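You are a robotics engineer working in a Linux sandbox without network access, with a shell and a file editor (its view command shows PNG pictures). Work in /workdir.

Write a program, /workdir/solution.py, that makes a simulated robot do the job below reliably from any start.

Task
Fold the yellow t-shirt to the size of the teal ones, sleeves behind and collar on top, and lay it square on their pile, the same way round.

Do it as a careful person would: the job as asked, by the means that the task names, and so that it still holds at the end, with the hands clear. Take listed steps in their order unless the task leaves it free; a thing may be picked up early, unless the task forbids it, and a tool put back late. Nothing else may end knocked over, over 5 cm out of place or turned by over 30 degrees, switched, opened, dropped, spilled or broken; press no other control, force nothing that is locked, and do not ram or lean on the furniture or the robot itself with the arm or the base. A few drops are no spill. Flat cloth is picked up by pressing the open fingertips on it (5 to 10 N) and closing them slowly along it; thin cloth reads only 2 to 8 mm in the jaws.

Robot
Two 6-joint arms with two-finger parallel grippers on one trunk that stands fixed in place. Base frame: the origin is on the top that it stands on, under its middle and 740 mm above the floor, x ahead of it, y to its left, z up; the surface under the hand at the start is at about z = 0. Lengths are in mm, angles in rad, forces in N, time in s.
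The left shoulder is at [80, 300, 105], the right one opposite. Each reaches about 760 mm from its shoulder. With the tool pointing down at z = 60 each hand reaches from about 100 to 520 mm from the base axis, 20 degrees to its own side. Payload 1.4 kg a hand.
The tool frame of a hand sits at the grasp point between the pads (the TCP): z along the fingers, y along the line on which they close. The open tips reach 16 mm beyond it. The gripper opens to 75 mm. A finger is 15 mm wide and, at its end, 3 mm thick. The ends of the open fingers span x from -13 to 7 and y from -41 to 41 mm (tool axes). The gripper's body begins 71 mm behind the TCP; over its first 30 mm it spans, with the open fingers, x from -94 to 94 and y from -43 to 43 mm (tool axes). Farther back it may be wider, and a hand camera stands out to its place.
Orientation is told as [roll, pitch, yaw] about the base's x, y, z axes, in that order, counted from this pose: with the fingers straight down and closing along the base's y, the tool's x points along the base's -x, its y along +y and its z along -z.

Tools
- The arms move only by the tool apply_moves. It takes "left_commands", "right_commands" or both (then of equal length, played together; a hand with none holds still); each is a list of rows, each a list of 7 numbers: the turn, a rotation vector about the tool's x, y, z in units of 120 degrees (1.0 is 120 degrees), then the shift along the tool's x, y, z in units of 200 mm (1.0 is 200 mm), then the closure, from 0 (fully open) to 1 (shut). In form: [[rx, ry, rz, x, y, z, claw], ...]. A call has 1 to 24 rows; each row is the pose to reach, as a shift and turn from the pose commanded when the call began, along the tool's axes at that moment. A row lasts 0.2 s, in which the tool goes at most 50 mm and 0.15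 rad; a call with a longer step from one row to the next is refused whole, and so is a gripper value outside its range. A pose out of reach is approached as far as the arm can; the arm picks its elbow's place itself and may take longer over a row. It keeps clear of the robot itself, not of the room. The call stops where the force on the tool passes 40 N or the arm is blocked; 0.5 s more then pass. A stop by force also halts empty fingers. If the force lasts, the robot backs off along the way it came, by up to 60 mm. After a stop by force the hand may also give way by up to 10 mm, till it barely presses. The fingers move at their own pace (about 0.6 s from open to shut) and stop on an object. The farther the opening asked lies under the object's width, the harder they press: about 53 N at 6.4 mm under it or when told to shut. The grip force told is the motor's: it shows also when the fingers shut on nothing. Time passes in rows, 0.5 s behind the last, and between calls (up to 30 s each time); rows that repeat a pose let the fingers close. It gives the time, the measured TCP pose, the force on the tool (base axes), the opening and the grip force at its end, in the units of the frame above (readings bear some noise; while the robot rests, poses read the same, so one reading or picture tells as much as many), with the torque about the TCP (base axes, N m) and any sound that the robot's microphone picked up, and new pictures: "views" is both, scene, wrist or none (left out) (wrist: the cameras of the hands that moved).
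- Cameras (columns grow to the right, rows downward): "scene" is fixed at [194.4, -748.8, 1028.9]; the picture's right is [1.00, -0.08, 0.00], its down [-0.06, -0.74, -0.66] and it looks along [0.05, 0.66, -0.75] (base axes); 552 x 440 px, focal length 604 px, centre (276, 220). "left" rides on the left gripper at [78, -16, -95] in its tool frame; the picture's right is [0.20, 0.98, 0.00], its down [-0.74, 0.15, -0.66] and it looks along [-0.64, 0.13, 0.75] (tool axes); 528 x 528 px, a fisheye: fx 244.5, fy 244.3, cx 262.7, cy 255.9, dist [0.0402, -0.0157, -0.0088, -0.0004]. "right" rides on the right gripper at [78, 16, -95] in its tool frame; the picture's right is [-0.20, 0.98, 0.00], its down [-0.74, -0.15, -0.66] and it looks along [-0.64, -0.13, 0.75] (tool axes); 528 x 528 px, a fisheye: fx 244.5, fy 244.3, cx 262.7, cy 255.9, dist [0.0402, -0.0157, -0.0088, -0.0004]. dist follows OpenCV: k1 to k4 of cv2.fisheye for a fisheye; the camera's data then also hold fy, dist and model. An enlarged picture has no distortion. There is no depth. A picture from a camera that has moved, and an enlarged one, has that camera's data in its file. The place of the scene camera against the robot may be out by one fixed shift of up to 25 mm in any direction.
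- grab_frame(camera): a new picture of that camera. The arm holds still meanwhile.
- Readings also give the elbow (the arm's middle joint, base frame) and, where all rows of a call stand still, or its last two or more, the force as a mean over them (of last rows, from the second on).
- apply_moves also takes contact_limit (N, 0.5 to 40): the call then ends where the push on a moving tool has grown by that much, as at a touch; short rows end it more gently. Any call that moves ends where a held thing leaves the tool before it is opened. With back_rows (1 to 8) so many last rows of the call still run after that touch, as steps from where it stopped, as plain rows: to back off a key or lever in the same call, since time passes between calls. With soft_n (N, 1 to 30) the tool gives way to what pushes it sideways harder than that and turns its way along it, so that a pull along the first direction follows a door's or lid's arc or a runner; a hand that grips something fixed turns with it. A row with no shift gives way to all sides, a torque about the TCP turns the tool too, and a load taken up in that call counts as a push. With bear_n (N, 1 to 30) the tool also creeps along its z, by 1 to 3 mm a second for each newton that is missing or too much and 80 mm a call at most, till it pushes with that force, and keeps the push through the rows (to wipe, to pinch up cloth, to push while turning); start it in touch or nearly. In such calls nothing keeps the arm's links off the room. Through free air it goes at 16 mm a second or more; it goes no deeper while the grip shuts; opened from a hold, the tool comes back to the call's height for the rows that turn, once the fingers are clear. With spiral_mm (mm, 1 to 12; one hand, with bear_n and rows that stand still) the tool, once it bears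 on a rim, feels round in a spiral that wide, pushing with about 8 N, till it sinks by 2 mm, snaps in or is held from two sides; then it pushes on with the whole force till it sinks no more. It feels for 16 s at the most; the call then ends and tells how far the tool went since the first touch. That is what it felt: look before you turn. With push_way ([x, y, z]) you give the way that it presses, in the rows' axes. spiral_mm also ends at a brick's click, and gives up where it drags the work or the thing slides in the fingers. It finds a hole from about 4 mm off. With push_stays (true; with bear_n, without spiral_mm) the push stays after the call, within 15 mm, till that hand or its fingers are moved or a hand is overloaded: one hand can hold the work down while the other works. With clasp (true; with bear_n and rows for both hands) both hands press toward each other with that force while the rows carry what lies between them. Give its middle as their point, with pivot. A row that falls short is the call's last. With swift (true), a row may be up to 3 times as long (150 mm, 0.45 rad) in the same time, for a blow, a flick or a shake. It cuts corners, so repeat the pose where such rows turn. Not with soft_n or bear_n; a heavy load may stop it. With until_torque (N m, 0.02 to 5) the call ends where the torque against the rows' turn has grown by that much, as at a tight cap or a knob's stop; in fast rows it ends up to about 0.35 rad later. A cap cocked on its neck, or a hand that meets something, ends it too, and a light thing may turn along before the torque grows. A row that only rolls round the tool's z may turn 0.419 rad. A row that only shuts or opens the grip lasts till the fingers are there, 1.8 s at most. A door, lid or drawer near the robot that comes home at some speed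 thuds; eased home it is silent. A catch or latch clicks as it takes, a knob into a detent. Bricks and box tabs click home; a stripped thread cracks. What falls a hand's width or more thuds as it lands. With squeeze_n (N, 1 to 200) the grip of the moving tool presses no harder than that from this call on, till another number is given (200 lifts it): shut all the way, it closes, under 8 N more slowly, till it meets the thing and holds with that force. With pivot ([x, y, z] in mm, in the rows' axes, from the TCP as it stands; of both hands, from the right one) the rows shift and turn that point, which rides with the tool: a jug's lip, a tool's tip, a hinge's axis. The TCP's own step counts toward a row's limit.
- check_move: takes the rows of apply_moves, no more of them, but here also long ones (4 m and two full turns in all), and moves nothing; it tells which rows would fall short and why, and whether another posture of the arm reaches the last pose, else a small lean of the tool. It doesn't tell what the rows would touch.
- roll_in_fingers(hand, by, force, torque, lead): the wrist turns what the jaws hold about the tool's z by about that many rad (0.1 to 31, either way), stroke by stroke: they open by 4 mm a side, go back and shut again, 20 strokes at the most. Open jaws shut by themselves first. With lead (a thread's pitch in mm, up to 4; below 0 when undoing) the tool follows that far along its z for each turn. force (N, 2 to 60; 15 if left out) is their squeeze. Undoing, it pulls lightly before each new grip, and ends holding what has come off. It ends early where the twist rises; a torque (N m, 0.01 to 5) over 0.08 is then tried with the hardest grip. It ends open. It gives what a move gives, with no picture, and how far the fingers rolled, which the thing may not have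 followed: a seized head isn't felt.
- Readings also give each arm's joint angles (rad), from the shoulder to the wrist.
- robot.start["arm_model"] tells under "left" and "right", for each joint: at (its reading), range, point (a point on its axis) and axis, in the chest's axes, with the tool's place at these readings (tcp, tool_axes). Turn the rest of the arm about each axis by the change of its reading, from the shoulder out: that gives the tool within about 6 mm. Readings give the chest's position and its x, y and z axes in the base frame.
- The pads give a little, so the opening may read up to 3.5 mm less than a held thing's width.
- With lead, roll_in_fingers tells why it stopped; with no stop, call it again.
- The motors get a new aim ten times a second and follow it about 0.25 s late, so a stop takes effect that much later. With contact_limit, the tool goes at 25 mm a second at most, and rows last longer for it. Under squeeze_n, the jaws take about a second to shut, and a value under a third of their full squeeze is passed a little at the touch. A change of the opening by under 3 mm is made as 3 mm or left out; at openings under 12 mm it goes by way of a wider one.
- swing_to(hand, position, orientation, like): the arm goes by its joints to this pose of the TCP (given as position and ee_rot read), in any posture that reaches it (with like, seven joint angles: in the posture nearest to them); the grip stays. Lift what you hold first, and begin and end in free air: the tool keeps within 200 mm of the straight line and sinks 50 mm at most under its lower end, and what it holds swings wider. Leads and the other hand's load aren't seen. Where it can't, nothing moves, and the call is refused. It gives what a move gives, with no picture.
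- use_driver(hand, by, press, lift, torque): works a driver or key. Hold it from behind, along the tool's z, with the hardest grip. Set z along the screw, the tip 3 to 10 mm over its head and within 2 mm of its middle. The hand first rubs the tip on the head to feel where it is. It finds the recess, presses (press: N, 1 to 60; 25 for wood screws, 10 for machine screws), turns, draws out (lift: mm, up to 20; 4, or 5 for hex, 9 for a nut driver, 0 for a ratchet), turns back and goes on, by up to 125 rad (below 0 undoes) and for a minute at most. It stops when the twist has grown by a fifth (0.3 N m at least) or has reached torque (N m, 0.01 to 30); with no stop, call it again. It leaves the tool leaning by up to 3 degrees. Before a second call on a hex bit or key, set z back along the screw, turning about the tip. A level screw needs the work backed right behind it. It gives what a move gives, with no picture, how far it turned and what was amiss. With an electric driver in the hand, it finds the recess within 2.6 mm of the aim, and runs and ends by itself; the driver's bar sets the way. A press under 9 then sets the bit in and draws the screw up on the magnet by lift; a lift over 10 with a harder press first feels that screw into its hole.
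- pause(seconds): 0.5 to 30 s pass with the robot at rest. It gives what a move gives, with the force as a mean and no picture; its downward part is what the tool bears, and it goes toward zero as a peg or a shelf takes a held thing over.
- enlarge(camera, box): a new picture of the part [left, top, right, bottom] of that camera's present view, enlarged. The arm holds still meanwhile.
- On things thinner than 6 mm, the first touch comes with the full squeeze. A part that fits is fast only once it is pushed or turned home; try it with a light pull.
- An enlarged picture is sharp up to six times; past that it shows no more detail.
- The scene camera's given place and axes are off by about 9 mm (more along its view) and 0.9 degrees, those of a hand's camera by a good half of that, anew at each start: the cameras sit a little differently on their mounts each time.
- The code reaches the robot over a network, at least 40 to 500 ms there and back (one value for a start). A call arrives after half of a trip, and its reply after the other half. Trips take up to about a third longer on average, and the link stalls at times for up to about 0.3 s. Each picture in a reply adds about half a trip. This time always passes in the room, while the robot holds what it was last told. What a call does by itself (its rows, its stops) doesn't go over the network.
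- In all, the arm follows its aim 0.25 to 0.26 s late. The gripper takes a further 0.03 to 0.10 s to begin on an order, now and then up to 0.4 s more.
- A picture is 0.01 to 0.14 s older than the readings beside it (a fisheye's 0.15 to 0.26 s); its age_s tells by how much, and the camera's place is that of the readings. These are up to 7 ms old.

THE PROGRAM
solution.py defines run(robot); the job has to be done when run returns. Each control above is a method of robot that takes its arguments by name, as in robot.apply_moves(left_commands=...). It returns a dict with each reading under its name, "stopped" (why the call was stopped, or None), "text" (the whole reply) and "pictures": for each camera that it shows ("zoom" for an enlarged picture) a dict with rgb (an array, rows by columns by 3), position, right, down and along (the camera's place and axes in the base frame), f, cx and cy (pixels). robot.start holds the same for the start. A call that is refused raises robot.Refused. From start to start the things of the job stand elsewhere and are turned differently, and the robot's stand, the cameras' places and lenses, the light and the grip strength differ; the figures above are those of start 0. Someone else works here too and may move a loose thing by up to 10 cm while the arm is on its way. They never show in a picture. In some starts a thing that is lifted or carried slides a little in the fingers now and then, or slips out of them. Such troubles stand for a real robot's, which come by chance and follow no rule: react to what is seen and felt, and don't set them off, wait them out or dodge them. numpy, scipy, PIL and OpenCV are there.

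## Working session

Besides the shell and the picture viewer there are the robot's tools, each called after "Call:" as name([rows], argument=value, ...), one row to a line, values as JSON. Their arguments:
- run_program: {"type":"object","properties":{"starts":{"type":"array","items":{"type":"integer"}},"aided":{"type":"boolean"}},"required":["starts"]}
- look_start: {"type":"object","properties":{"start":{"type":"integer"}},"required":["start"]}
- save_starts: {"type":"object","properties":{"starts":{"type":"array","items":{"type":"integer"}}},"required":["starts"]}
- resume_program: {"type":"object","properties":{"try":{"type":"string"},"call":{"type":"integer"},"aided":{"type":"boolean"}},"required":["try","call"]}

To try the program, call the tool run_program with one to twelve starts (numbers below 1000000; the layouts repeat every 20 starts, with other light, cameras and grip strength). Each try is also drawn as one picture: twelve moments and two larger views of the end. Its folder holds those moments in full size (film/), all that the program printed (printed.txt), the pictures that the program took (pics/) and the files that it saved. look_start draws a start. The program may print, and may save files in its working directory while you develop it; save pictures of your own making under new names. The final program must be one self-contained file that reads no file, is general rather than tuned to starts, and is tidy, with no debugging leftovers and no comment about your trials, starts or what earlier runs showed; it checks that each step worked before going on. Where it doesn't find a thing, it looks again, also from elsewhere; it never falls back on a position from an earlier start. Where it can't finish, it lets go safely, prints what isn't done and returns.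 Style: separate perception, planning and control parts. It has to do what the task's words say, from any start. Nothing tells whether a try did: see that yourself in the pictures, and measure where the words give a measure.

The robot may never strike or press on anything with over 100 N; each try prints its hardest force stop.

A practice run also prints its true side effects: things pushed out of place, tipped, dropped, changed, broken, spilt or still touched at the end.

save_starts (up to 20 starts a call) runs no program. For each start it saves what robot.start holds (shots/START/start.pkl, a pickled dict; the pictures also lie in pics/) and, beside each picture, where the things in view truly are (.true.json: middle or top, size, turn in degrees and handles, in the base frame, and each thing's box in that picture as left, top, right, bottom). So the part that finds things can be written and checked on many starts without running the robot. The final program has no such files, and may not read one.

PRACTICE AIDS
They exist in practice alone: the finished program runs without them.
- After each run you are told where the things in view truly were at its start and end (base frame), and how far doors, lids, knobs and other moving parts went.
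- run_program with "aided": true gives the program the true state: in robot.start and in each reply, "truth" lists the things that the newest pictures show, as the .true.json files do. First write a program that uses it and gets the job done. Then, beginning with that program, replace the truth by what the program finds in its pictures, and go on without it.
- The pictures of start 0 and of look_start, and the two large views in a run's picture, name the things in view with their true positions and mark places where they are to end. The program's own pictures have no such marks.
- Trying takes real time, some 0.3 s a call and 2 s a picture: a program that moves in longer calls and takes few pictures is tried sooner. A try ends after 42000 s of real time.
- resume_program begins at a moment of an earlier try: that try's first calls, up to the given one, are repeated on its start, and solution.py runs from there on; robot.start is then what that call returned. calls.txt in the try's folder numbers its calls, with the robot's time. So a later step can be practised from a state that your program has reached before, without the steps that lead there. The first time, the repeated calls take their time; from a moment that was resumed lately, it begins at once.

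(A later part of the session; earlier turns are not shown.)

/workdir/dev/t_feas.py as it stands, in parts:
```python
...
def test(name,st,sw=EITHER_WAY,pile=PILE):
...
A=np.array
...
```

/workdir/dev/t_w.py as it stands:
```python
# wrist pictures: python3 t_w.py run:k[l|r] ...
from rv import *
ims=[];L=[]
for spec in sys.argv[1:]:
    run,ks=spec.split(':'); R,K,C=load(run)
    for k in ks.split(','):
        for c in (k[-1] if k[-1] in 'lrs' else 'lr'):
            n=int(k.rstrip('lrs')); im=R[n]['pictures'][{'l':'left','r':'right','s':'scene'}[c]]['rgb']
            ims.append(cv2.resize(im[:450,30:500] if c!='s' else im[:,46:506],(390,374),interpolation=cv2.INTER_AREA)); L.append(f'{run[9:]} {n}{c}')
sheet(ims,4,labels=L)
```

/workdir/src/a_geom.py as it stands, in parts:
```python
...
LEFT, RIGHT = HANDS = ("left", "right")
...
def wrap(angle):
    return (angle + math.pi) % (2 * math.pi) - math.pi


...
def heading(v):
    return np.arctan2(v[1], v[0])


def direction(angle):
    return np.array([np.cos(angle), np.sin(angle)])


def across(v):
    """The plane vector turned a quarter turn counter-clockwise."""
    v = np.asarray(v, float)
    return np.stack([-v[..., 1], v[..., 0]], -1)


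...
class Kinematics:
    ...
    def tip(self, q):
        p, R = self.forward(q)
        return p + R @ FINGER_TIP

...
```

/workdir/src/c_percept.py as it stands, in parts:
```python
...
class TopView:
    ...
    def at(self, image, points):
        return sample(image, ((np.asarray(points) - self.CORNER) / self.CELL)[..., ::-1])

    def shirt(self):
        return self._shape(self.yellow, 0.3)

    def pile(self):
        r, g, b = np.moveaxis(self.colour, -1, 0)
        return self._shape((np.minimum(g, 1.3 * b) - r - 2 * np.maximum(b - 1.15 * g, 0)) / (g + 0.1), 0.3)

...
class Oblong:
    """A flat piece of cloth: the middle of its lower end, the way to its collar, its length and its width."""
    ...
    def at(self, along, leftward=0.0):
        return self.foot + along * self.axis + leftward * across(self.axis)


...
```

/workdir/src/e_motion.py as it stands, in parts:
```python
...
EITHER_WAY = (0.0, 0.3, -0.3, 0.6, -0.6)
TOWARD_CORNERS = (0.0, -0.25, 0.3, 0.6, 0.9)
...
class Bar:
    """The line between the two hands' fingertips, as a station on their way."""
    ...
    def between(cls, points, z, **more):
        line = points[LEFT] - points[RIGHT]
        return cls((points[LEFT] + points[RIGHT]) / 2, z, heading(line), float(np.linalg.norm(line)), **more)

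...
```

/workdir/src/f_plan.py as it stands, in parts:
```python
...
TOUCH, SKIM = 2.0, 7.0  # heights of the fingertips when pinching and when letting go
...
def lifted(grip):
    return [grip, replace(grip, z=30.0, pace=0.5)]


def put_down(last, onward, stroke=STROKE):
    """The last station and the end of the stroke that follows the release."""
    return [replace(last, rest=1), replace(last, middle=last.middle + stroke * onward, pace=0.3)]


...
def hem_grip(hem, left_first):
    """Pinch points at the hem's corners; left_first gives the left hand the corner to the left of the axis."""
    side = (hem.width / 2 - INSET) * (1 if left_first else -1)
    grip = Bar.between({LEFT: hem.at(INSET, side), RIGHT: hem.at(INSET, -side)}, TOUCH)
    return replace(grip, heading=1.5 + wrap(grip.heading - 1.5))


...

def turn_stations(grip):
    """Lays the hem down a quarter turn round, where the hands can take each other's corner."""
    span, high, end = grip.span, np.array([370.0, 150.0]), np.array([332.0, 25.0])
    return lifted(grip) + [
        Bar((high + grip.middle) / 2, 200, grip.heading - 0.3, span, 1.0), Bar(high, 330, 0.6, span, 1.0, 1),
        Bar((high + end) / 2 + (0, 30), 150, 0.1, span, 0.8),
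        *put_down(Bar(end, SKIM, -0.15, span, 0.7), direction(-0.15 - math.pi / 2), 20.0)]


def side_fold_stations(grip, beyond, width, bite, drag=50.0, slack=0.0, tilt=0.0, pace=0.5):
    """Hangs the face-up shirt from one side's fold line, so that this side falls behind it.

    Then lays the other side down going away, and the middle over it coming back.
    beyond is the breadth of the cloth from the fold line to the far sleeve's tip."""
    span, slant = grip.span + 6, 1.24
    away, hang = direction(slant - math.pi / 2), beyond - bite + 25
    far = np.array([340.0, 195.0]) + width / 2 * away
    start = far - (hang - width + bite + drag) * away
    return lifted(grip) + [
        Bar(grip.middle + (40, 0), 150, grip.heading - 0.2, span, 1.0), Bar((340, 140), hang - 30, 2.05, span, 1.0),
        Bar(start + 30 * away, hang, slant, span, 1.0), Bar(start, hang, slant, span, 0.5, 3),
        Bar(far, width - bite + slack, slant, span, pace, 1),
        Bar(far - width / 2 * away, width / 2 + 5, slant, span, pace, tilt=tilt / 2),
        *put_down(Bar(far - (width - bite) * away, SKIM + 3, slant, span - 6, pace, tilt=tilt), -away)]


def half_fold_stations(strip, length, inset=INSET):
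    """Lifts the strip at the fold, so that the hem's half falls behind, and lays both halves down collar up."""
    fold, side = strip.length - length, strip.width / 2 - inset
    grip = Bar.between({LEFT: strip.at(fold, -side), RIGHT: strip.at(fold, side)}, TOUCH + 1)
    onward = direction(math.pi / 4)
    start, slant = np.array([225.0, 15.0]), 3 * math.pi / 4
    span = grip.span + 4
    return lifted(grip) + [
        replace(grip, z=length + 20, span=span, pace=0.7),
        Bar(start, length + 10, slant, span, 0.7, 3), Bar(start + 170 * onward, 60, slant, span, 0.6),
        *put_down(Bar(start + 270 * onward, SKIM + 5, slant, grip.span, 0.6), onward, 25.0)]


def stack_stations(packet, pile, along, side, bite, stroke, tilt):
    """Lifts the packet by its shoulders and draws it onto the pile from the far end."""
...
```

View /tmp/v.png

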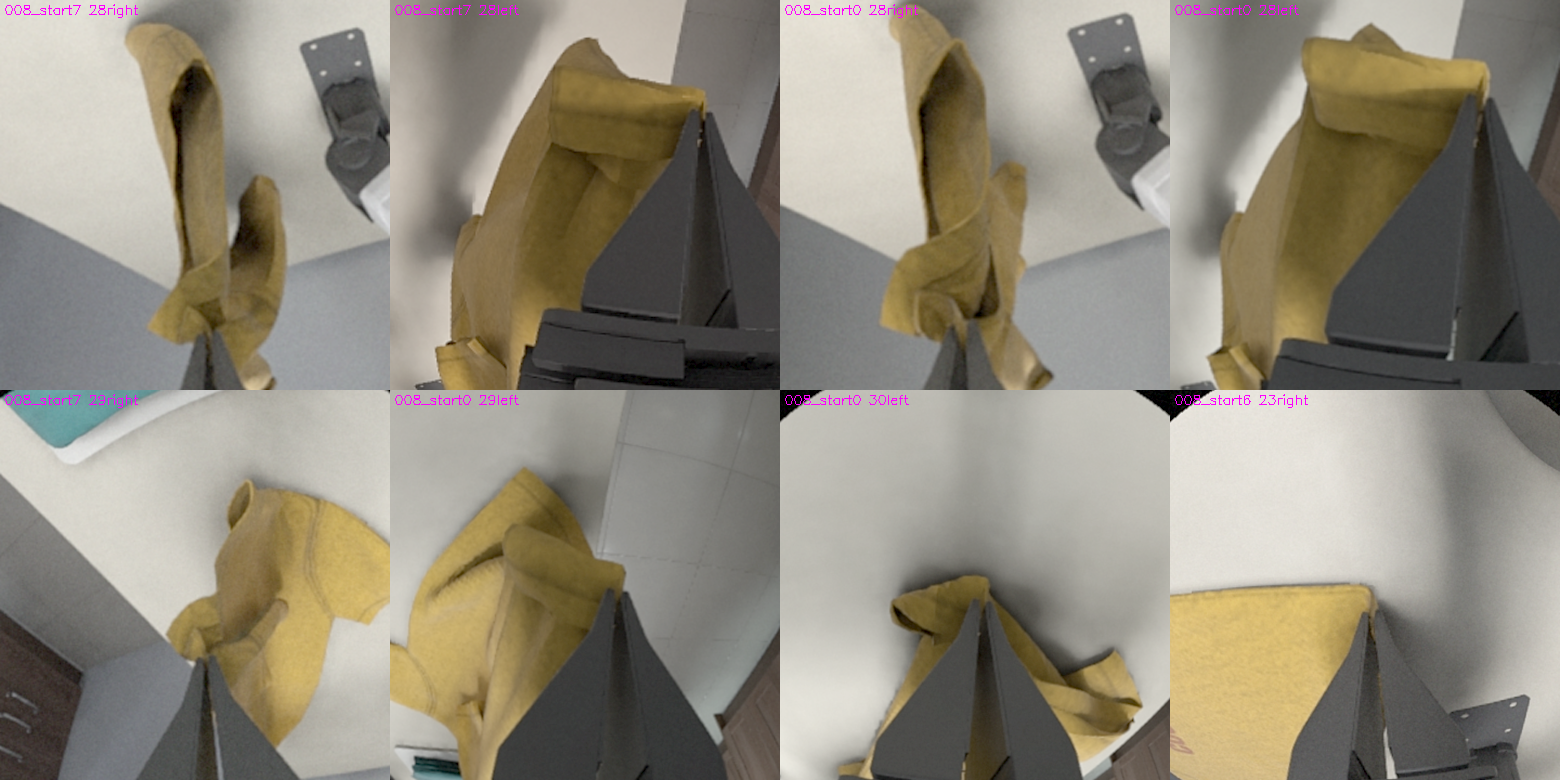

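```bash
cd /workdir; python3 - <<'E'
import re,glob
for run in sorted(glob.glob('runs/00[68]_*')):
    s=run[5:]+': '; cur=''
    for l in open(run+'/log.txt'):
        m=re.match(r'\s+# (?:step )?(cuffs|side|hem|spread|turn|flatten|half|stack) (?:cost|l \[)',l)
        if m: cur=m.group(1)
        m=re.match(r'\s+# pinched l tip \[(.*?)\].*? w (\S+) r tip \[(.*?)\].*? w (\S+)',l)
        if m: s+=f"{cur} {m.group(2)}/{m.group(4)} (z {float(m.group(1).split()[2]):.0f}/{float(m.group(3).split()[2]):.0f})  "
    print(s)
E
cd dev; python3 t_w.py 008_start11:40,41 008_start7:40 008_start0:22
```

```text
006_start0: cuffs 3.2/4.4 (z -9/-9)  side 0.0/0.0 (z 39/31)  
006_start1: cuffs 6.2/4.0 (z -2/0)  side 0.0/0.0 (z 60/31)  
006_start10: cuffs 1.8/4.0 (z -9/-15)  hem 0.0/0.0 (z -21/-14)  
006_start13: cuffs 3.0/5.5 (z -1/3)  side 1.9/2.6 (z -2/2)  
006_start15: cuffs 3.6/2.7 (z -1/-3)  side 0.0/2.6 (z -3/3)  
006_start17: cuffs 2.9/4.8 (z 0/-2)  hem 1.1/2.1 (z -5/-9)  
006_start2: cuffs 3.1/2.4 (z -4/2)  side 1.7/3.7 (z -7/2)  
006_start3: cuffs 4.4/3.0 (z -5/0)  side 2.5/3.9 (z -5/0)  
006_start4: cuffs 1.8/4.0 (z -6/-0)  side 0.0/0.0 (z 26/33)  
006_start5: cuffs 3.1/3.9 (z -0/3)  side 0.0/0.0 (z 61/71)  
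006_start8: cuffs 4.0/2.9 (z -1/4)  side 2.0/3.2 (z -5/2)  
006_start9: cuffs 2.7/4.2 (z -2/-5)  side 0.0/0.0 (z 57/30)  
008_start0: spread 4.4/3.2 (z 1/8)  flatten 2.8/2.8 (z 2/6)  side 2.8/3.2 (z 4/7)  
008_start1: spread 4.0/2.8 (z 0/4)  turn 3.7/1.9 (z 4/8)  flatten 4.0/3.4 (z 2/7)  side 1.9/2.2 (z 2/9)  
008_start10: spread 3.0/3.2 (z 1/7)  flatten 3.0/3.8 (z 2/6)  side 3.5/3.0 (z 4/6)  
008_start11: spread 2.7/3.1 (z 3/7)  flatten 2.9/2.7 (z 2/7)  side 2.0/4.8 (z 2/7)  half 3.4/2.7 (z 6/13)  stack 4.1/4.8 (z 2/7)  
008_start2: spread 3.1/2.7 (z -0/8)  flatten 3.1/3.1 (z 1/7)  side 6.5/3.4 (z 3/8)  
008_start3: spread 3.5/3.0 (z 1/5)  turn 2.8/2.3 (z 3/9)  flatten 6.9/3.0 (z 2/9)  side 2.8/3.5 (z 2/7)  
008_start4: spread 3.0/3.0 (z 1/4)  turn 2.8/2.2 (z 2/9)  flatten 7.5/4.0 (z 4/9)  side 2.2/1.8 (z 3/12)  
008_start5: spread 3.1/3.6 (z -0/7)  flatten 3.2/3.2 (z 1/6)  side 2.7/3.1 (z 3/7)  
008_start6: spread 3.5/3.8 (z -0/6)  flatten 3.5/3.1 (z 1/6)  side 1.8/2.8 (z -1/10)  half 36.0/36.0 (z 73/94)  
008_start7: spread 2.9/3.5 (z 2/6)  flatten 3.2/3.2 (z 2/6)  side 2.2/2.6 (z 3/7)  half 2.9/2.9 (z 7/12)  stack 8.3/4.5 (z 6/5)  
008_start8: spread 3.0/3.5 (z 2/7)  flatten 3.1/3.8 (z 1/6)  side 4.2/2.2 (z 4/9)  
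008_start9: spread 2.3/3.0 (z 2/8)  flatten 3.0/2.7 (z 2/6)  side 3.0/3.0 (z 4/7)  Traceback (most recent call last):
  File "/workdir/dev/t_w.py", line 8, in <module>
    n=int(k.rstrip('lrs')); im=R[n]['pictures'][{'l':'left','r':'right','s':'scene'}[c]]['rgb']
                               ~^^^
KeyError: 40
```

```bash
cd /workdir; cp -r src src_old2; python3 - <<'E'
p='src/f_plan.py'; s=open(p).read()
s=s[:s.index("def turn_stations")]+'''def turn_stations(grip):
    """Lays the hem down a quarter turn round, where the hands can take each other's corner."""
    span, high = grip.span, np.array([385.0, 225.0])
    return lifted(grip) + [
        Bar((high + grip.middle) / 2, 230, grip.heading - 0.2, span, 1.0), Bar(high, 450, 0.8, span, 1.0, 2),
        Bar(high - 10, 290, 0.55, span, 1.0), Bar((350, 120), 120, 0.2, span, 0.8),
        *put_down(Bar(np.array([332.0, 25.0]), SKIM, -0.15, span, 0.7), direction(-0.15 - math.pi / 2), 20.0)]


def half_fold_stations(shirt, fold, inset, edge, slant=1.24, tilt=0.0):
    """Lifts the shirt at the fold, so that the hem's half falls behind, and draws both halves flat, collar up."""
    side = shirt.width / 2 - inset
    grip = Bar.between({LEFT: shirt.at(fold, side), RIGHT: shirt.at(fold, -side)}, TOUCH)
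    span = grip.span + 4
    return lifted(grip) + [
        replace(grip, middle=grip.middle + (50, 0), z=200, span=span, pace=0.8),
        Bar((edge + 25, 150), 250, 1.45, span, 0.8, 2), Bar((edge + 25, 150), 130, 1.45, span, 0.7),
        Bar((400, 180), 60, 1.33, span, 0.7), Bar((300, 205), 30, slant, span, 0.6, tilt=tilt),
        *put_down(Bar(np.array([230.0, 225.0]), SKIM + 2, slant, grip.span, 0.6, tilt=tilt),
                  direction(slant + math.pi / 2), 30.0)]


def stack_stations(half, pile, width, ends, beyond, bite, rise, overshoot, drag=50.0, tilt=0.0, pace=0.5):
    """Hangs the halved shirt from one side's fold line, so that this side falls behind it.

    Then lays the other side on the pile going one way, and the middle over it coming back.
    ends: where the hands hold that line; beyond: the breadth of the cloth from it to the far sleeve's tip."""
    grip = Bar.between({LEFT: half.at(ends[0], -width / 2), RIGHT: half.at(ends[1], -width / 2)}, TOUCH + 2)
    grip.heading %= 2 * math.pi
    span, square = grip.span + 4, wrap(heading(-pile.axis))
    along = (pile.length - half.length) / 2 + np.mean(ends)
    hang, upright, far = beyond - bite + 20, width - bite + rise, width / 2 + overshoot
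    start = far - (hang - upright) - drag

    def over(leftward, height, *more, **named):
        return Bar(pile.at(along, leftward), pile.top + height, square, span, *more, **named)

    return lifted(grip) + [
        replace(grip, middle=grip.middle + (30, 20), z=170, heading=grip.heading - 0.2, span=span, pace=0.8),
        Bar((330, 110), hang + 10, 1.9, span, 1.0, 1), Bar((330, 40), hang + pile.top, 0.8, span, 1.0),
        over(start, hang, 0.8, 3), over(far, upright, pace, 1), over(overshoot / 2, upright / 2 + 5, pace, tilt=tilt / 2),
        *put_down(over(bite - width / 2, SKIM + 8, pace, tilt=tilt), -across(pile.axis))]


'''
open(p,'w').write(s)
E
cat > /tmp/t1.py <<'E'
import sys; sys.path.insert(0,'/workdir/dev')
from t_feas import *
for f,a in (((472,173),3.07),((431,186),2.94),((448,119),2.82)):
  hem=Oblong(A(f,float),direction(a),0,302)
  test('turn',turn_stations(hem_grip(hem,False)),TOWARD_CORNERS)
sh=Oblong(A([148.,238]),direction(-.35),425,322)
test('half',half_fold_stations(sh,207,5,510)); test('half along',half_fold_stations(sh,207,5,510),(1.57,1.27,1.87))
hf=Oblong(A([215.,230]),direction(-.33),218,322)
for c,a in (((289,-180),79),((301,-189),77),((289,-194),108),((346,-173),95),((334,-180),103),((310,-184),89)):
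  ax=direction(math.radians(a+90)); pile=Oblong(A(c)-107*ax,ax,214,173,51)
  for sw in (EITHER_WAY,(1.57,1.27,1.87)): test(f'stack {c} {a}',stack_stations(hf,pile,181,(14,186),312,10,25,15),sw,pile=pile)
E
python3 /tmp/t1.py | cut -c1-330
```

```text
turn cost 1.60 gap 35 t 0.2 | l swerve 0.30>0.30 lean [ 0.07 -0.29] max 1.1 end [ 0.08 -0.25] trunk 282 pile 66 err 0 | r swerve -0.60>-0.52 lean [0.19 0.23] max 1.3 end [ 0.3  -0.04] trunk 89 pile 38 err 0
turn cost 1.72 gap 48 t 0.2 | l swerve -0.25>-0.25 lean [-0.09 -0.18] max 1.2 end [ 0.13 -0.29] trunk 264 pile 58 err 0 | r swerve -0.60>-0.44 lean [0.36 0.35] max 1.3 end [ 0.59 -0.09] trunk 56 pile 32 err 0
turn cost 2.53 gap 34 t 0.3 | l swerve 0.60>0.60 lean [ 0.14 -0.48] max 1.1 end [-0.03 -0.35] trunk 299 pile 86 err 0 | r swerve -0.30>-0.30 lean [0.03 0.04] max 1.3 end [0. 0.] trunk 91 pile 42 err 0 mingap at 59/[(0), (2), (14), (27), (37), (49), (59), (61)]
half cost 0.23 gap 63 t 0.2 | l swerve 0.00>0.00 lean [-0. -0.] max 0.6 end [ 0. -0.] trunk 122 pile 303 err 0 | r swerve 0.30>0.30 lean [0. 0.] max 0.7 end [-0.  0.] trunk 73 pile 68 err 0
half along cost 6.51 gap 125 t 0.1 | l swerve 1.27>1.27 lean [-0.  0.] max 0.7 end [0. 0.] trunk 101 pile 294 err 0 | r swerve -1.27>-1.27 lean [-0. -0.] max 0.8 end [0. 0.] trunk 71 pile 45 err 0
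stack (289, -180) 79 cost 6.84 gap 17 t 0.2 | l swerve 0.60>0.60 lean [0.48 0.13] max 1.2 end [-0.15 -0.38] trunk 65 pile 91 err 0 | r swerve -0.60>-0.60 lean [-0.21  0.28] max 1.0 end [ 0.29 -0.06] trunk 49 pile 75 err 0 mingap at 73/[(0), (2), (11), (24), (38), (52), (65), (73), (80), (82)]
stack (289, -180) 79 FAIL 19.4 21.442360214593826 {'left': np.float64(3.3), 'right': np.float64(13.1)}
stack (301, -189) 77 cost 2.79 gap 39 t 0.2 | l swerve 0.60>0.63 lean [0.48 0.13] max 1.2 end [-0.1 -0.4] trunk 65 pile 85 err 0 | r swerve -0.60>-0.60 lean [-0.3  0.4] max 1.1 end [ 0.58 -0.13] trunk 47 pile 64 err 0
stack (301, -189) 77 FAIL 13.1 32.857574660569654 {'left': np.float64(3.3), 'right': np.float64(7.6)}
stack (289, -194) 108 cost 1.62 gap 46 t 0.3 | l swerve -0.00>0.03 lean [ 0.28 -0.1 ] max 1.0 end [-0.2 -0.2] trunk 52 pile 88 err 0 | r swerve -0.60>-0.60 lean [-0.3  0.4] max 1.0 end [0.57 0.19] trunk 32 pile 49 err 0
stack (289, -194) 108 cost 7.60 gap 31 t 0.2 | l swerve 1.27>1.27 lean [0.12 0.16] max 1.3 end [-0.33 -0.48] trunk 60 pile 76 err 0 | r swerve -1.27>-1.13 lean [0.01 0.25] max 1.0 end [0.29 0.09] trunk 49 pile 53 err 0
stack (346, -173) 95 cost 1.93 gap 46 t 0.3 | l swerve -0.00>0.39 lean [ 0.28 -0.1 ] max 1.1 end [-0.04 -0.27] trunk 52 pile 87 err 0 | r swerve -0.60>-0.60 lean [-0.3  0.4] max 1.0 end [0.6  0.05] trunk 84 pile 29 err 0
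stack (346, -173) 95 cost 7.48 gap 31 t 0.2 | l swerve 1.27>1.27 lean [0.12 0.16] max 1.4 end [-0.1  -0.52] trunk 60 pile 80 err 0 | r swerve -1.27>-1.14 lean [0.01 0.25] max 0.8 end [-0.  0.] trunk 106 pile 56 err 0
stack (334, -180) 103 cost 1.93 gap 46 t 0.5 | l swerve -0.00>0.22 lean [ 0.28 -0.1 ] max 1.1 end [-0.11 -0.25] trunk 52 pile 90 err 0 | r swerve -0.60>-0.60 lean [-0.3  0.4] max 1.0 end [0.58 0.13] trunk 69 pile 23 err 0
stack (334, -180) 103 cost 8.38 gap 25 t 0.4 | l swerve 1.27>1.27 lean [0.06 0.08] max 1.3 end [-0.03 -0.34] trunk 90 pile 85 err 0 | r swerve -1.27>-1.25 lean [0.01 0.25] max 0.8 end [ 0. -0.] trunk 104 pile 56 err 0 mingap at 0/[(0), (2), (11), (24), (38), (49), (62), (70), (77), (79)]
stack (310, -184) 89 cost 2.00 gap 44 t 0.5 | l swerve -0.00>0.43 lean [ 0.28 -0.1 ] max 1.1 end [-0.05 -0.26] trunk 52 pile 86 err 0 | r swerve -0.60>-0.60 lean [-0.3  0.4] max 1.0 end [ 0.6  -0.01] trunk 65 pile 45 err 0
stack (310, -184) 89 cost 7.62 gap 31 t 0.2 | l swerve 1.27>1.27 lean [0.12 0.16] max 1.3 end [-0.13 -0.49] trunk 60 pile 81 err 0 | r swerve -1.27>-0.97 lean [0.01 0.25] max 0.8 end [ 0. -0.] trunk 61 pile 65 err 0
```

```bash
cd /workdir; ls; ls src dev; wc -l src/*.py dev/*.py; cat src/f_plan.py
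```

```text
dev
pics
runs
shots
solution.py
src
src_old1
src_old2
start0
dev:
ba.py
build.py
cam0.py
ctl0.py
e1.py
e2.py
e3.py
e4.py
e5.py
f3.py
f5.py
fake.py
kin.py
logbot.py
mont.py
rv.py
t_cal.py
t_cal2.py
t_cal3.py
t_cal4.py
t_cal5.py
t_cal6.py
t_cal7.py
t_cal8.py
t_cal9.py
t_col.py
t_col2.py
t_col3.py
t_design.py
t_feas.py
t_kin.py
t_look.py
t_look2.py
t_look3.py
t_o.py
t_o2.py
t_ov.py
t_reach.py
t_sc.py
t_st.py
t_tips.py
t_v.py
t_w.py
t_z.py

src:
a_geom.py
b_calib.py
c_percept.py
e_motion.py
f_plan.py
g_control.py
h_skills.py
   220 src/a_geom.py
   259 src/b_calib.py
   160 src/c_percept.py
   192 src/e_motion.py
    91 src/f_plan.py
   112 src/g_control.py
    95 src/h_skills.py
   106 dev/ba.py
     4 dev/build.py
    29 dev/cam0.py
   107 dev/ctl0.py
    14 dev/e1.py
    25 dev/e2.py
    92 dev/e3.py
    31 dev/e4.py
    62 dev/e5.py
    12 dev/f3.py
    21 dev/f5.py
    46 dev/fake.py
    87 dev/kin.py
    49 dev/logbot.py
    11 dev/mont.py
    36 dev/rv.py
    11 dev/t_cal.py
    18 dev/t_cal2.py
    25 dev/t_cal3.py
    29 dev/t_cal4.py
    38 dev/t_cal5.py
    13 dev/t_cal6.py
    29 dev/t_cal7.py
    36 dev/t_cal8.py
    15 dev/t_cal9.py
    20 dev/t_col.py
    26 dev/t_col2.py
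    20 dev/t_col3.py
    55 dev/t_design.py
    27 dev/t_feas.py
    23 dev/t_kin.py
    24 dev/t_look.py
    20 dev/t_look2.py
    22 dev/t_look3.py
    17 dev/t_o.py
    12 dev/t_o2.py
     6 dev/t_ov.py
    15 dev/t_reach.py
     9 dev/t_sc.py
    19 dev/t_st.py
    22 dev/t_tips.py
    21 dev/t_v.py
    10 dev/t_w.py
    12 dev/t_z.py
  2455 total
# --------------------------------------------------------------------------------------
# Planning: the steps of the fold, as stations of the bar between the hands
# --------------------------------------------------------------------------------------

TOUCH, SKIM = 2.0, 7.0  # heights of the fingertips when pinching and when letting go
STROKE = 35.0
INSET = 12.0


def lifted(grip):
    return [grip, replace(grip, z=30.0, pace=0.5)]


def put_down(last, onward, stroke=STROKE):
    """The last station and the end of the stroke that follows the release."""
    return [replace(last, rest=1), replace(last, middle=last.middle + stroke * onward, pace=0.3)]


def spread_stations(points, span, edge):
    """Hangs the shirt by two corners, then draws it over the table's front edge."""
    grip = Bar.between(points, TOUCH)
    return lifted(grip) + [
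        Bar(grip.middle + (40, 0), 200, grip.heading + 0.2, max(grip.span, 280), 1.0),
        Bar((420, 170), 360, 1.5, 380, 1.0), Bar((470, 170), 360, 1.5, span, 1.0, 2),
        Bar((edge + 20, 170), 330, 1.5, span, 1.0), Bar((edge + 20, 170), 210, 1.5, span, 1.0),
        Bar((400, 180), 100, 1.5, span, 0.7), Bar((240, 195), 35, 1.47, span, 0.7),
        *put_down(Bar(np.array([175.0, 200.0]), 12, 1.45, span - 15, 0.7), direction(math.pi), 1.0)]


def hem_grip(hem, left_first):
    """Pinch points at the hem's corners; left_first gives the left hand the corner to the left of the axis."""
    side = (hem.width / 2 - INSET) * (1 if left_first else -1)
    grip = Bar.between({LEFT: hem.at(INSET, side), RIGHT: hem.at(INSET, -side)}, TOUCH)
    return replace(grip, heading=1.5 + wrap(grip.heading - 1.5))


def flatten_stations(grip, edge, end=(166.0, 240.0), slant=1.24, tilt=0.0):
    """Hangs the shirt by its hem and draws it over the table's front edge till it lies flat, collar away."""
    span = grip.span + 6
    return lifted(grip) + [
        Bar((np.array([400, 140]) + grip.middle) / 2, 230, (grip.heading + 1.5) / 2, span, 1.0),
        Bar((440, 140), 470, 1.5, span, 1.0), Bar((edge + 35, 140), 440, 1.5, span, 1.0, 2),
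        Bar((edge + 35, 140), 250, 1.5, span, 1.0), Bar((400, 165), 130, 1.38, span, 0.8),
        Bar((260, 210), 50, slant, span, 0.7, tilt=tilt),
        *put_down(Bar(np.array(end), SKIM, slant, span - 6, 0.6, tilt=tilt), direction(slant + math.pi / 2), 20.0)]


def turn_stations(grip):
    """Lays the hem down a quarter turn round, where the hands can take each other's corner."""
    span, high = grip.span, np.array([385.0, 225.0])
    return lifted(grip) + [
        Bar((high + grip.middle) / 2, 230, grip.heading - 0.2, span, 1.0), Bar(high, 450, 0.8, span, 1.0, 2),
        Bar(high - 10, 290, 0.55, span, 1.0), Bar((350, 120), 120, 0.2, span, 0.8),
        *put_down(Bar(np.array([332.0, 25.0]), SKIM, -0.15, span, 0.7), direction(-0.15 - math.pi / 2), 20.0)]


def half_fold_stations(shirt, fold, inset, edge, slant=1.24, tilt=0.0):
    """Lifts the shirt at the fold, so that the hem's half falls behind, and draws both halves flat, collar up."""
    side = shirt.width / 2 - inset
    grip = Bar.between({LEFT: shirt.at(fold, side), RIGHT: shirt.at(fold, -side)}, TOUCH)
    span = grip.span + 4
    return lifted(grip) + [
        replace(grip, middle=grip.middle + (50, 0), z=200, span=span, pace=0.8),
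        Bar((edge + 25, 150), 250, 1.45, span, 0.8, 2), Bar((edge + 25, 150), 130, 1.45, span, 0.7),
        Bar((400, 180), 60, 1.33, span, 0.7), Bar((300, 205), 30, slant, span, 0.6, tilt=tilt),
        *put_down(Bar(np.array([230.0, 225.0]), SKIM + 2, slant, grip.span, 0.6, tilt=tilt),
                  direction(slant + math.pi / 2), 30.0)]


def stack_stations(half, pile, width, ends, beyond, bite, rise, overshoot, drag=50.0, tilt=0.0, pace=0.5):
    """Hangs the halved shirt from one side's fold line, so that this side falls behind it.

    Then lays the other side on the pile going one way, and the middle over it coming back.
    ends: where the hands hold that line; beyond: the breadth of the cloth from it to the far sleeve's tip."""
    grip = Bar.between({LEFT: half.at(ends[0], -width / 2), RIGHT: half.at(ends[1], -width / 2)}, TOUCH + 2)
    grip.heading %= 2 * math.pi
    span, square = grip.span + 4, wrap(heading(-pile.axis))
    along = (pile.length - half.length) / 2 + np.mean(ends)
    hang, upright, far = beyond - bite + 20, width - bite + rise, width / 2 + overshoot
    start = far - (hang - upright) - drag

    def over(leftward, height, *more, **named):
        return Bar(pile.at(along, leftward), pile.top + height, square, span, *more, **named)

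    return lifted(grip) + [
        replace(grip, middle=grip.middle + (30, 20), z=170, heading=grip.heading - 0.2, span=span, pace=0.8),
        Bar((330, 110), hang + 10, 1.9, span, 1.0, 1), Bar((330, 40), hang + pile.top, 0.8, span, 1.0),
        over(start, hang, 0.8, 3), over(far, upright, pace, 1), over(overshoot / 2, upright / 2 + 5, pace, tilt=tilt / 2),
        *put_down(over(bite - width / 2, SKIM + 8, pace, tilt=tilt), -across(pile.axis))]
```

```bash
cd /workdir; cat src/e_motion.py src/h_skills.py
```

```text
# --------------------------------------------------------------------------------------
# Planning: arm paths
# --------------------------------------------------------------------------------------

ROLL_LIMIT = 1.95
HOVER = 45.0
WRIST_LENGTH = 170.0
SAFE_GAP = 28.0
EITHER_WAY = (0.0, 0.3, -0.3, 0.6, -0.6)
TOWARD_CORNERS = (0.0, -0.25, 0.3, 0.6, 0.9)

# An arm's hull as rods: link (upper arm, forearm, wrist, tool), both ends in that link's axes, radius.
HULL = np.array([[0, -5, 0, -5, -5, 0, 260, 50], [1, -75, 45, 5, -60, 0, 250, 50],
                 [2, 20, -5, 0, 75, 0, -55, 30], [2, 75, 5, -80, -10, 5, -60, 30],
                 [3, -35, -25, -140, -95, 0, -110, 6], [3, -100, 25, -60, 85, -35, -110, 5],
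                 [3, 95, -5, -105, 55, -10, -160, 4], [3, -10, 10, 20, -60, -5, -100, 5],
                 [3, -90, -45, -65, -15, 55, -65, 7], [3, -15, -50, -70, 0, -20, 16, 5],
                 [3, 5, 40, -60, -5, 30, 16, 4]])
BALLS = np.linspace(HULL[:, 1:4], HULL[:, 4:7], 5, axis=1).reshape(-1, 3)
BALL_LINKS, BALL_RADII = np.repeat(HULL[:, 0], 5), np.repeat(HULL[:, 7], 5)
BALL_BODY = (BALL_LINKS == 2) | (BALL_LINKS == 3) & (BALLS[:, 2] < -50)


def hull(arm, q):
    """Centres of the balls that cover an arm in this posture."""
    shoulder, elbow, knuckle, _, tcp, tool = arm.chain(q)
    turn = about(2, -arm.side * q[0])
    pitches = np.cumsum(q[1:4]) - (0, 0, math.pi)
    axes = np.array([turn @ about(1, pitch) for pitch in pitches] + [tool]) * (1, arm.side, 1)
    return np.array([shoulder, elbow, knuckle, tcp])[BALL_LINKS] + np.einsum("nij,nj->ni", axes[BALL_LINKS], BALLS)


def gap_between(left, right):
    """The least gap between two arms' hulls, over any number of moments."""
    squares = (left ** 2).sum(-1)[..., None] + (right ** 2).sum(-1)[..., None, :] - 2 * left @ right.swapaxes(-1, -2)
    return (np.sqrt(np.maximum(squares, 0)) - BALL_RADII[:, None] - BALL_RADII).min()


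def gap_to_trunk(arm, balls):
    """The least gap of the wrist and hand to the trunk's pole and to the arm's own shoulder."""
    outer, radii = balls[..., BALL_LINKS > 1, :], BALL_RADII[BALL_LINKS > 1]
    pole = np.linalg.norm(outer[..., :2], axis=-1) - 35
    shoulder = np.hypot(np.linalg.norm(outer[..., :2] - arm.base, axis=-1), np.maximum(outer[..., 2] - 200, 0)) - 40
    return (np.minimum(pole, shoulder) - radii).min()


def gap_to_pile(pile, balls):
    """The least gap of the wrist and hand, fingers aside, to the pile."""
    offsets = balls[..., BALL_BODY, :2] - pile.at(pile.length / 2)
    beside = np.abs(offsets @ np.c_[pile.axis, across(pile.axis)]) - (pile.length / 2 + 10, pile.width / 2 + 10)
    outside = np.maximum(np.concatenate([beside, balls[..., BALL_BODY, 2:] - pile.top], -1), 0)
    return (np.linalg.norm(outside, axis=-1) - BALL_RADII[BALL_BODY]).min()


def free_pose(arm, point, yaw):
    """Joint angles for a point in free air, with the least lean that reaches it."""
    azimuth = arm.azimuth(point)
    leans = np.arange(0.0, 2.2, 0.04)
    yaw = azimuth + np.clip(wrap(yaw - azimuth), -ROLL_LIMIT, ROLL_LIMIT)
    q, strain = arm.reach(point, attitude(yaw, leans[:, None] * direction(azimuth)))
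    return q[np.argmin(100 * strain + leans)]


def sweep(arm, points, yaws, leans):
    """Joint path through dense points. The tool keeps the given leans, but for what reach demands on top.

    Also returns the path's cost."""
    radial = unit(points[:, :2] - arm.base)
    extra = 0.06 * np.arange(-12, 37)
    cost = 100 * arm.reach(points[:, None], attitude(yaws[:, None], leans[:, None] + extra[:, None] * radial[:, None]))[1]
    cost += 0.04 * np.abs(extra) * (1 + 20 * (points[:, 2:] < points[-1, 2] + 15))
    change = 10 * (extra[:, None] - extra) ** 2
    total, back = 1e6 * np.abs(extra), []
    for row in cost[1:]:
        options = total + change
        back.append(options.argmin(1))
        total = options.min(1) + row
    chosen = [total.argmin()]
    for step in reversed(back):
        chosen.append(step[chosen[-1]])
    smooth = np.convolve(np.pad(extra[chosen[::-1]], 1, "edge"), np.ones(3) / 3, "valid")
    path, strain = arm.reach(points, attitude(yaws, leans + smooth[:, None] * radial))
    return path, 0.02 * total.min() + 100 * max(strain.max() - 0.03, 0)


@dataclass
class Bar:
    """The line between the two hands' fingertips, as a station on their way."""
    middle: np.ndarray
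    z: float
    heading: float  # from the right hand to the left
    span: float
    pace: float = 0.8  # on the way here
    rest: int = 0  # rows to wait here
    tilt: float = 0.0  # how far the fingers point to the bar's right

    @classmethod
    def between(cls, points, z, **more):
        line = points[LEFT] - points[RIGHT]
        return cls((points[LEFT] + points[RIGHT]) / 2, z, heading(line), float(np.linalg.norm(line)), **more)

    def end(self, hand):
        return np.asarray(self.middle) + direction(self.heading) * self.span / (2 if hand == LEFT else -2)


class Course:
    """Joint paths for both hands from a pinch at the first station through all the others.

    The jaws close across the bar, or turned from that by as small a swerve as reach and the other arm allow."""

    def __init__(self, kinematics, stations, pile, swerves=EITHER_WAY):
        self.kinematics, self.stations, self.pile = kinematics, stations, pile
        table = np.array([[*s.middle, s.z, s.heading, s.span, s.tilt] for s in stations])
        table[:, 3] = np.unwrap(table[:, 3])
        lengths = np.linalg.norm(np.diff(table, axis=0) * (1, 1, 1, 200, 0.5, 100), axis=1)
        counts = np.ceil(lengths / 18 + 1e-6).astype(int)
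        self.marks = np.r_[0, np.cumsum(counts)]
        self.table = np.array([np.interp(np.arange(self.marks[-1] + 1), self.marks, column) for column in table.T]).T
        options = {hand: sorted(self._options(hand, swerves), key=lambda option: option[0]) for hand in HANDS}
        self.cost, best = math.inf, None
        for left, right in sorted(itertools.product(*options.values()), key=lambda pair: pair[0][0] + pair[1][0]):
            if left[0] + right[0] >= self.cost:
                break
            gap = gap_between(left[3], right[3])
            cost = left[0] + right[0] + max(SAFE_GAP + 10 - gap, 0) ** 2 / 100
            if cost < self.cost:
                self.cost, self.gap, best = cost, gap, (left, right)
        if self.cost > 12:
            raise OutOfReach("the hands cannot take the cloth that way")
        self.paths = {hand: option[1] for hand, option in zip(HANDS, best)}
        self.hover = {hand: option[2] for hand, option in zip(HANDS, best)}

    def _options(self, hand, swerves):
        """Yields cost, path, hovering posture and hull along the way for each way to hold this hand."""
        arm, table = self.kinematics[hand], self.table
        along = direction(table[:, 3]).T
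        inward, tilts = along * (-1 if hand == LEFT else 1), -across(along) * table[:, 5:]
        points = np.c_[table[:, :2] - inward * table[:, 4:5] / 2, table[:, 2]]
        settled = np.clip(np.arange(len(points)) / 8, 0, 1)[:, None]
        for flip, swerve, spread in itertools.product((0, math.pi), swerves, (0.0, 0.3, 0.6)):
            yaw = table[0, 3] + flip + (swerve if hand == LEFT else -swerve)
            leans = np.linspace(-0.75, 0.75, 31)[:, None] * direction(yaw)
            axes = attitude(yaw, leans)
            hovers, strain = arm.reach(points[0] + HOVER * UP, axes)
            strain += arm.reach(points[0], axes)[1]
            k = np.argmin(100 * strain + np.linalg.norm(leans - spread * inward[0], axis=1))
            if strain[k] > 0.02:
                continue
            wished = (1 - settled) * leans[k] + settled * spread * inward + tilts
            azimuth = arm.azimuth(points[:, :2] - 0.5 * WRIST_LENGTH * wished)
            roll = wrap(yaw - azimuth[0]) + table[:, 3] - table[0, 3] - (azimuth - azimuth[0])
            limit = ROLL_LIMIT + (1 - settled[:, 0]) * max(abs(roll[0]) - ROLL_LIMIT, 0)
            held = np.clip(roll, -limit, limit)
            path, cost = sweep(arm, points, azimuth + held, wished)
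            balls = np.array([hull(arm, q) for q in (hovers[k], *path[::3], path[-1])])
            cost += 2 * swerve ** 2 + 1.5 * (leans[k] ** 2).sum() + 0.3 * spread + 2 * (roll - held)[-1] ** 2
            for gap in gap_to_trunk(arm, balls), gap_to_pile(self.pile, balls):
                cost += max(SAFE_GAP - gap, 0) ** 2 / 100
            yield cost, path, hovers[k], balls

    def leg(self, k):
        """The paths from station k - 1 to station k."""
        return {hand: path[self.marks[k - 1] + 1:self.marks[k] + 1] for hand, path in self.paths.items()}


def free_way(kinematics, starts, goals, park):
    """Postures to pass, along straight lines in joint space, so that the arms keep clear and the hands stay high."""
    def margin(way):
        hulls, lowest = {}, math.inf
        for hand, arm in kinematics.items():
            stops = [posture[hand] for posture in (starts, *way)]
            path = np.vstack([np.linspace(a, b, 12) for a, b in zip(stops, stops[1:])])
            hulls[hand] = np.array([hull(arm, q) for q in path])
            heights = hulls[hand][:, BALL_LINKS == 3, 2].min(1)
            lowest = min(lowest, heights.min() - min(heights[0], heights[-1], 90) + SAFE_GAP + 10,
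                         gap_to_trunk(arm, hulls[hand]) + 10)
        return min(lowest, gap_between(hulls[LEFT], hulls[RIGHT]))

    ways = [[goals]]
    for first, second in (HANDS, HANDS[::-1]):
        ways.append([{first: goals[first], second: starts[second]}, goals])
    for first, second in (HANDS, HANDS[::-1]):
        aside = {first: starts[first], second: park}
        ways.append([aside, {first: goals[first], second: park}, goals])
    margins = []
    for way in ways:
        margins.append(margin(way))
        if margins[-1] > SAFE_GAP - 5:
            break
    return ways[int(np.argmax(margins))]


PARK = np.array([-0.6, -0.3, 1.3, 1.4, 1.57, 0.0])
OWN_SIDE_VIEWS = np.array([[-0.2, -0.25, 1.95, 1.32, 1.11, 0.83], [-0.08, -0.08, 0.71, 1.44, 1.12, 1.94]])
CROSS_VIEWS = np.array([[1.17, -0.26, 2.11, 1.24, 2.22, -1.47], [1.0, 0.19, 1.5, 0.54, 1.16, -0.72],
                        [0.98, 0.17, 1.37, 1.31, 1.28, 1.48], [0.87, 0.21, 0.65, 1.2, 1.46, 1.93]])
OVERVIEW = {LEFT: np.array([-0.25, -0.08, 0.71, 1.44, 1.12, 1.94]), RIGHT: CROSS_VIEWS[-1]}
PILE_VIEW = {LEFT: OVERVIEW[LEFT], RIGHT: OWN_SIDE_VIEWS[-1]}


class Skills:
    """Looking, pinching, carrying and letting go."""

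    PINCH_FORCE = 8.0

    def __init__(self, robot):
        self.arms = Arms(robot)
        self.kinematics = self.arms.kinematics
        self.calibration = Calibration(self.kinematics)

    def raw_view(self, hand):
        return View(self.arms.reply, hand, self.kinematics[hand])

    def calibrate(self):
        """Takes the calibration's pictures and returns the share of them that agree with its solution."""
        arms = self.arms
        for hand in HANDS:
            self.calibration.add_fingertips(self.raw_view(hand))
        postures = [{hand: view for hand in HANDS} for view in OWN_SIDE_VIEWS]
        for hand, other in (HANDS, HANDS[::-1]):
            postures += [{hand: view, other: PARK} for view in CROSS_VIEWS]
        wide, others = [], []
        for posture in postures:
            arms.travel({hand: self.kinematics[hand].true_angles(q) for hand, q in posture.items()}, opening=0.0)
            arms.wait(3)
            arms.send(views="wrist")
            for hand, q in posture.items():
                if q is not PARK:
                    (wide if q[2] < 1.0 else others).append(self.raw_view(hand))
        arms.fall_in_step()
        return self.calibration.solve(wide, others)

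    def go(self, goals, opening):
        for posture in free_way(self.kinematics, self.arms.aims(), goals, PARK):
            self.arms.travel(posture, opening=opening)

    def views(self):
        return {hand: self.calibration.view(self.arms.reply, hand) for hand in HANDS}

    def look(self, posture=OVERVIEW, views="wrist"):
        self.go({hand: self.kinematics[hand].true_angles(q) for hand, q in posture.items()}, 0.0)
        self.arms.wait(3)
        self.arms.send(views=views)
        return self.views()

    def hover(self, course, opening, views="wrist"):
        high = {}
        for hand, arm in self.kinematics.items():
            yaw, lean = yaw_and_lean(arm.forward(course.hover[hand])[1])
            points = arm.tip(course.hover[hand]) + np.linspace(0, 90, 6)[:, None] * UP
            high[hand] = sweep(arm, points, np.full(6, yaw), np.tile(lean, (6, 1)))[0][-1]
        self.go(high, opening)
        self.arms.travel(course.hover, pace=1.2)
        self.arms.wait(2)
        return self.arms.send(views=views)

    def pinch(self, course, force=PINCH_FORCE, **options):
        """Presses the open fingertips on the cloth and closes them along it."""
        arms = self.arms
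        touch = {hand: path[0] for hand, path in course.paths.items()}
        give = {hand: self.kinematics[hand].give(q, -force * UP) for hand, q in touch.items()}
        arms.travel(touch, pace=0.5)
        arms.travel({hand: touch[hand] + give[hand] for hand in HANDS}, pace=0.4)
        arms.wait(2)
        arms.travel({hand: touch[hand] + 0.8 * give[hand] for hand in HANDS}, pace=1, opening=0.0, least=4)
        arms.wait(2)
        stopped = arms.send(**options)
        if not stopped:
            arms.travel(touch, pace=1)
        return stopped

    def follow(self, course, first, last):
        """Queues the legs to these stations."""
        for k in range(first, last + 1):
            self.arms.queue(course.leg(k), course.stations[k].pace)
            self.arms.wait(course.stations[k].rest)

    def release(self, course, opening=28.0):
        """Lets go, and strokes the pinched pleats flat along the course's last leg."""
        arms, last = self.arms, len(course.stations) - 1
        arms.travel(arms.aims(), pace=1, opening=opening)
        arms.wait(1)
        self.follow(course, last, last)
        arms.shift({hand: 30 * UP for hand in HANDS}, pace=0.4)
        arms.shift({hand: 90 * UP for hand in HANDS}, pace=1)
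```

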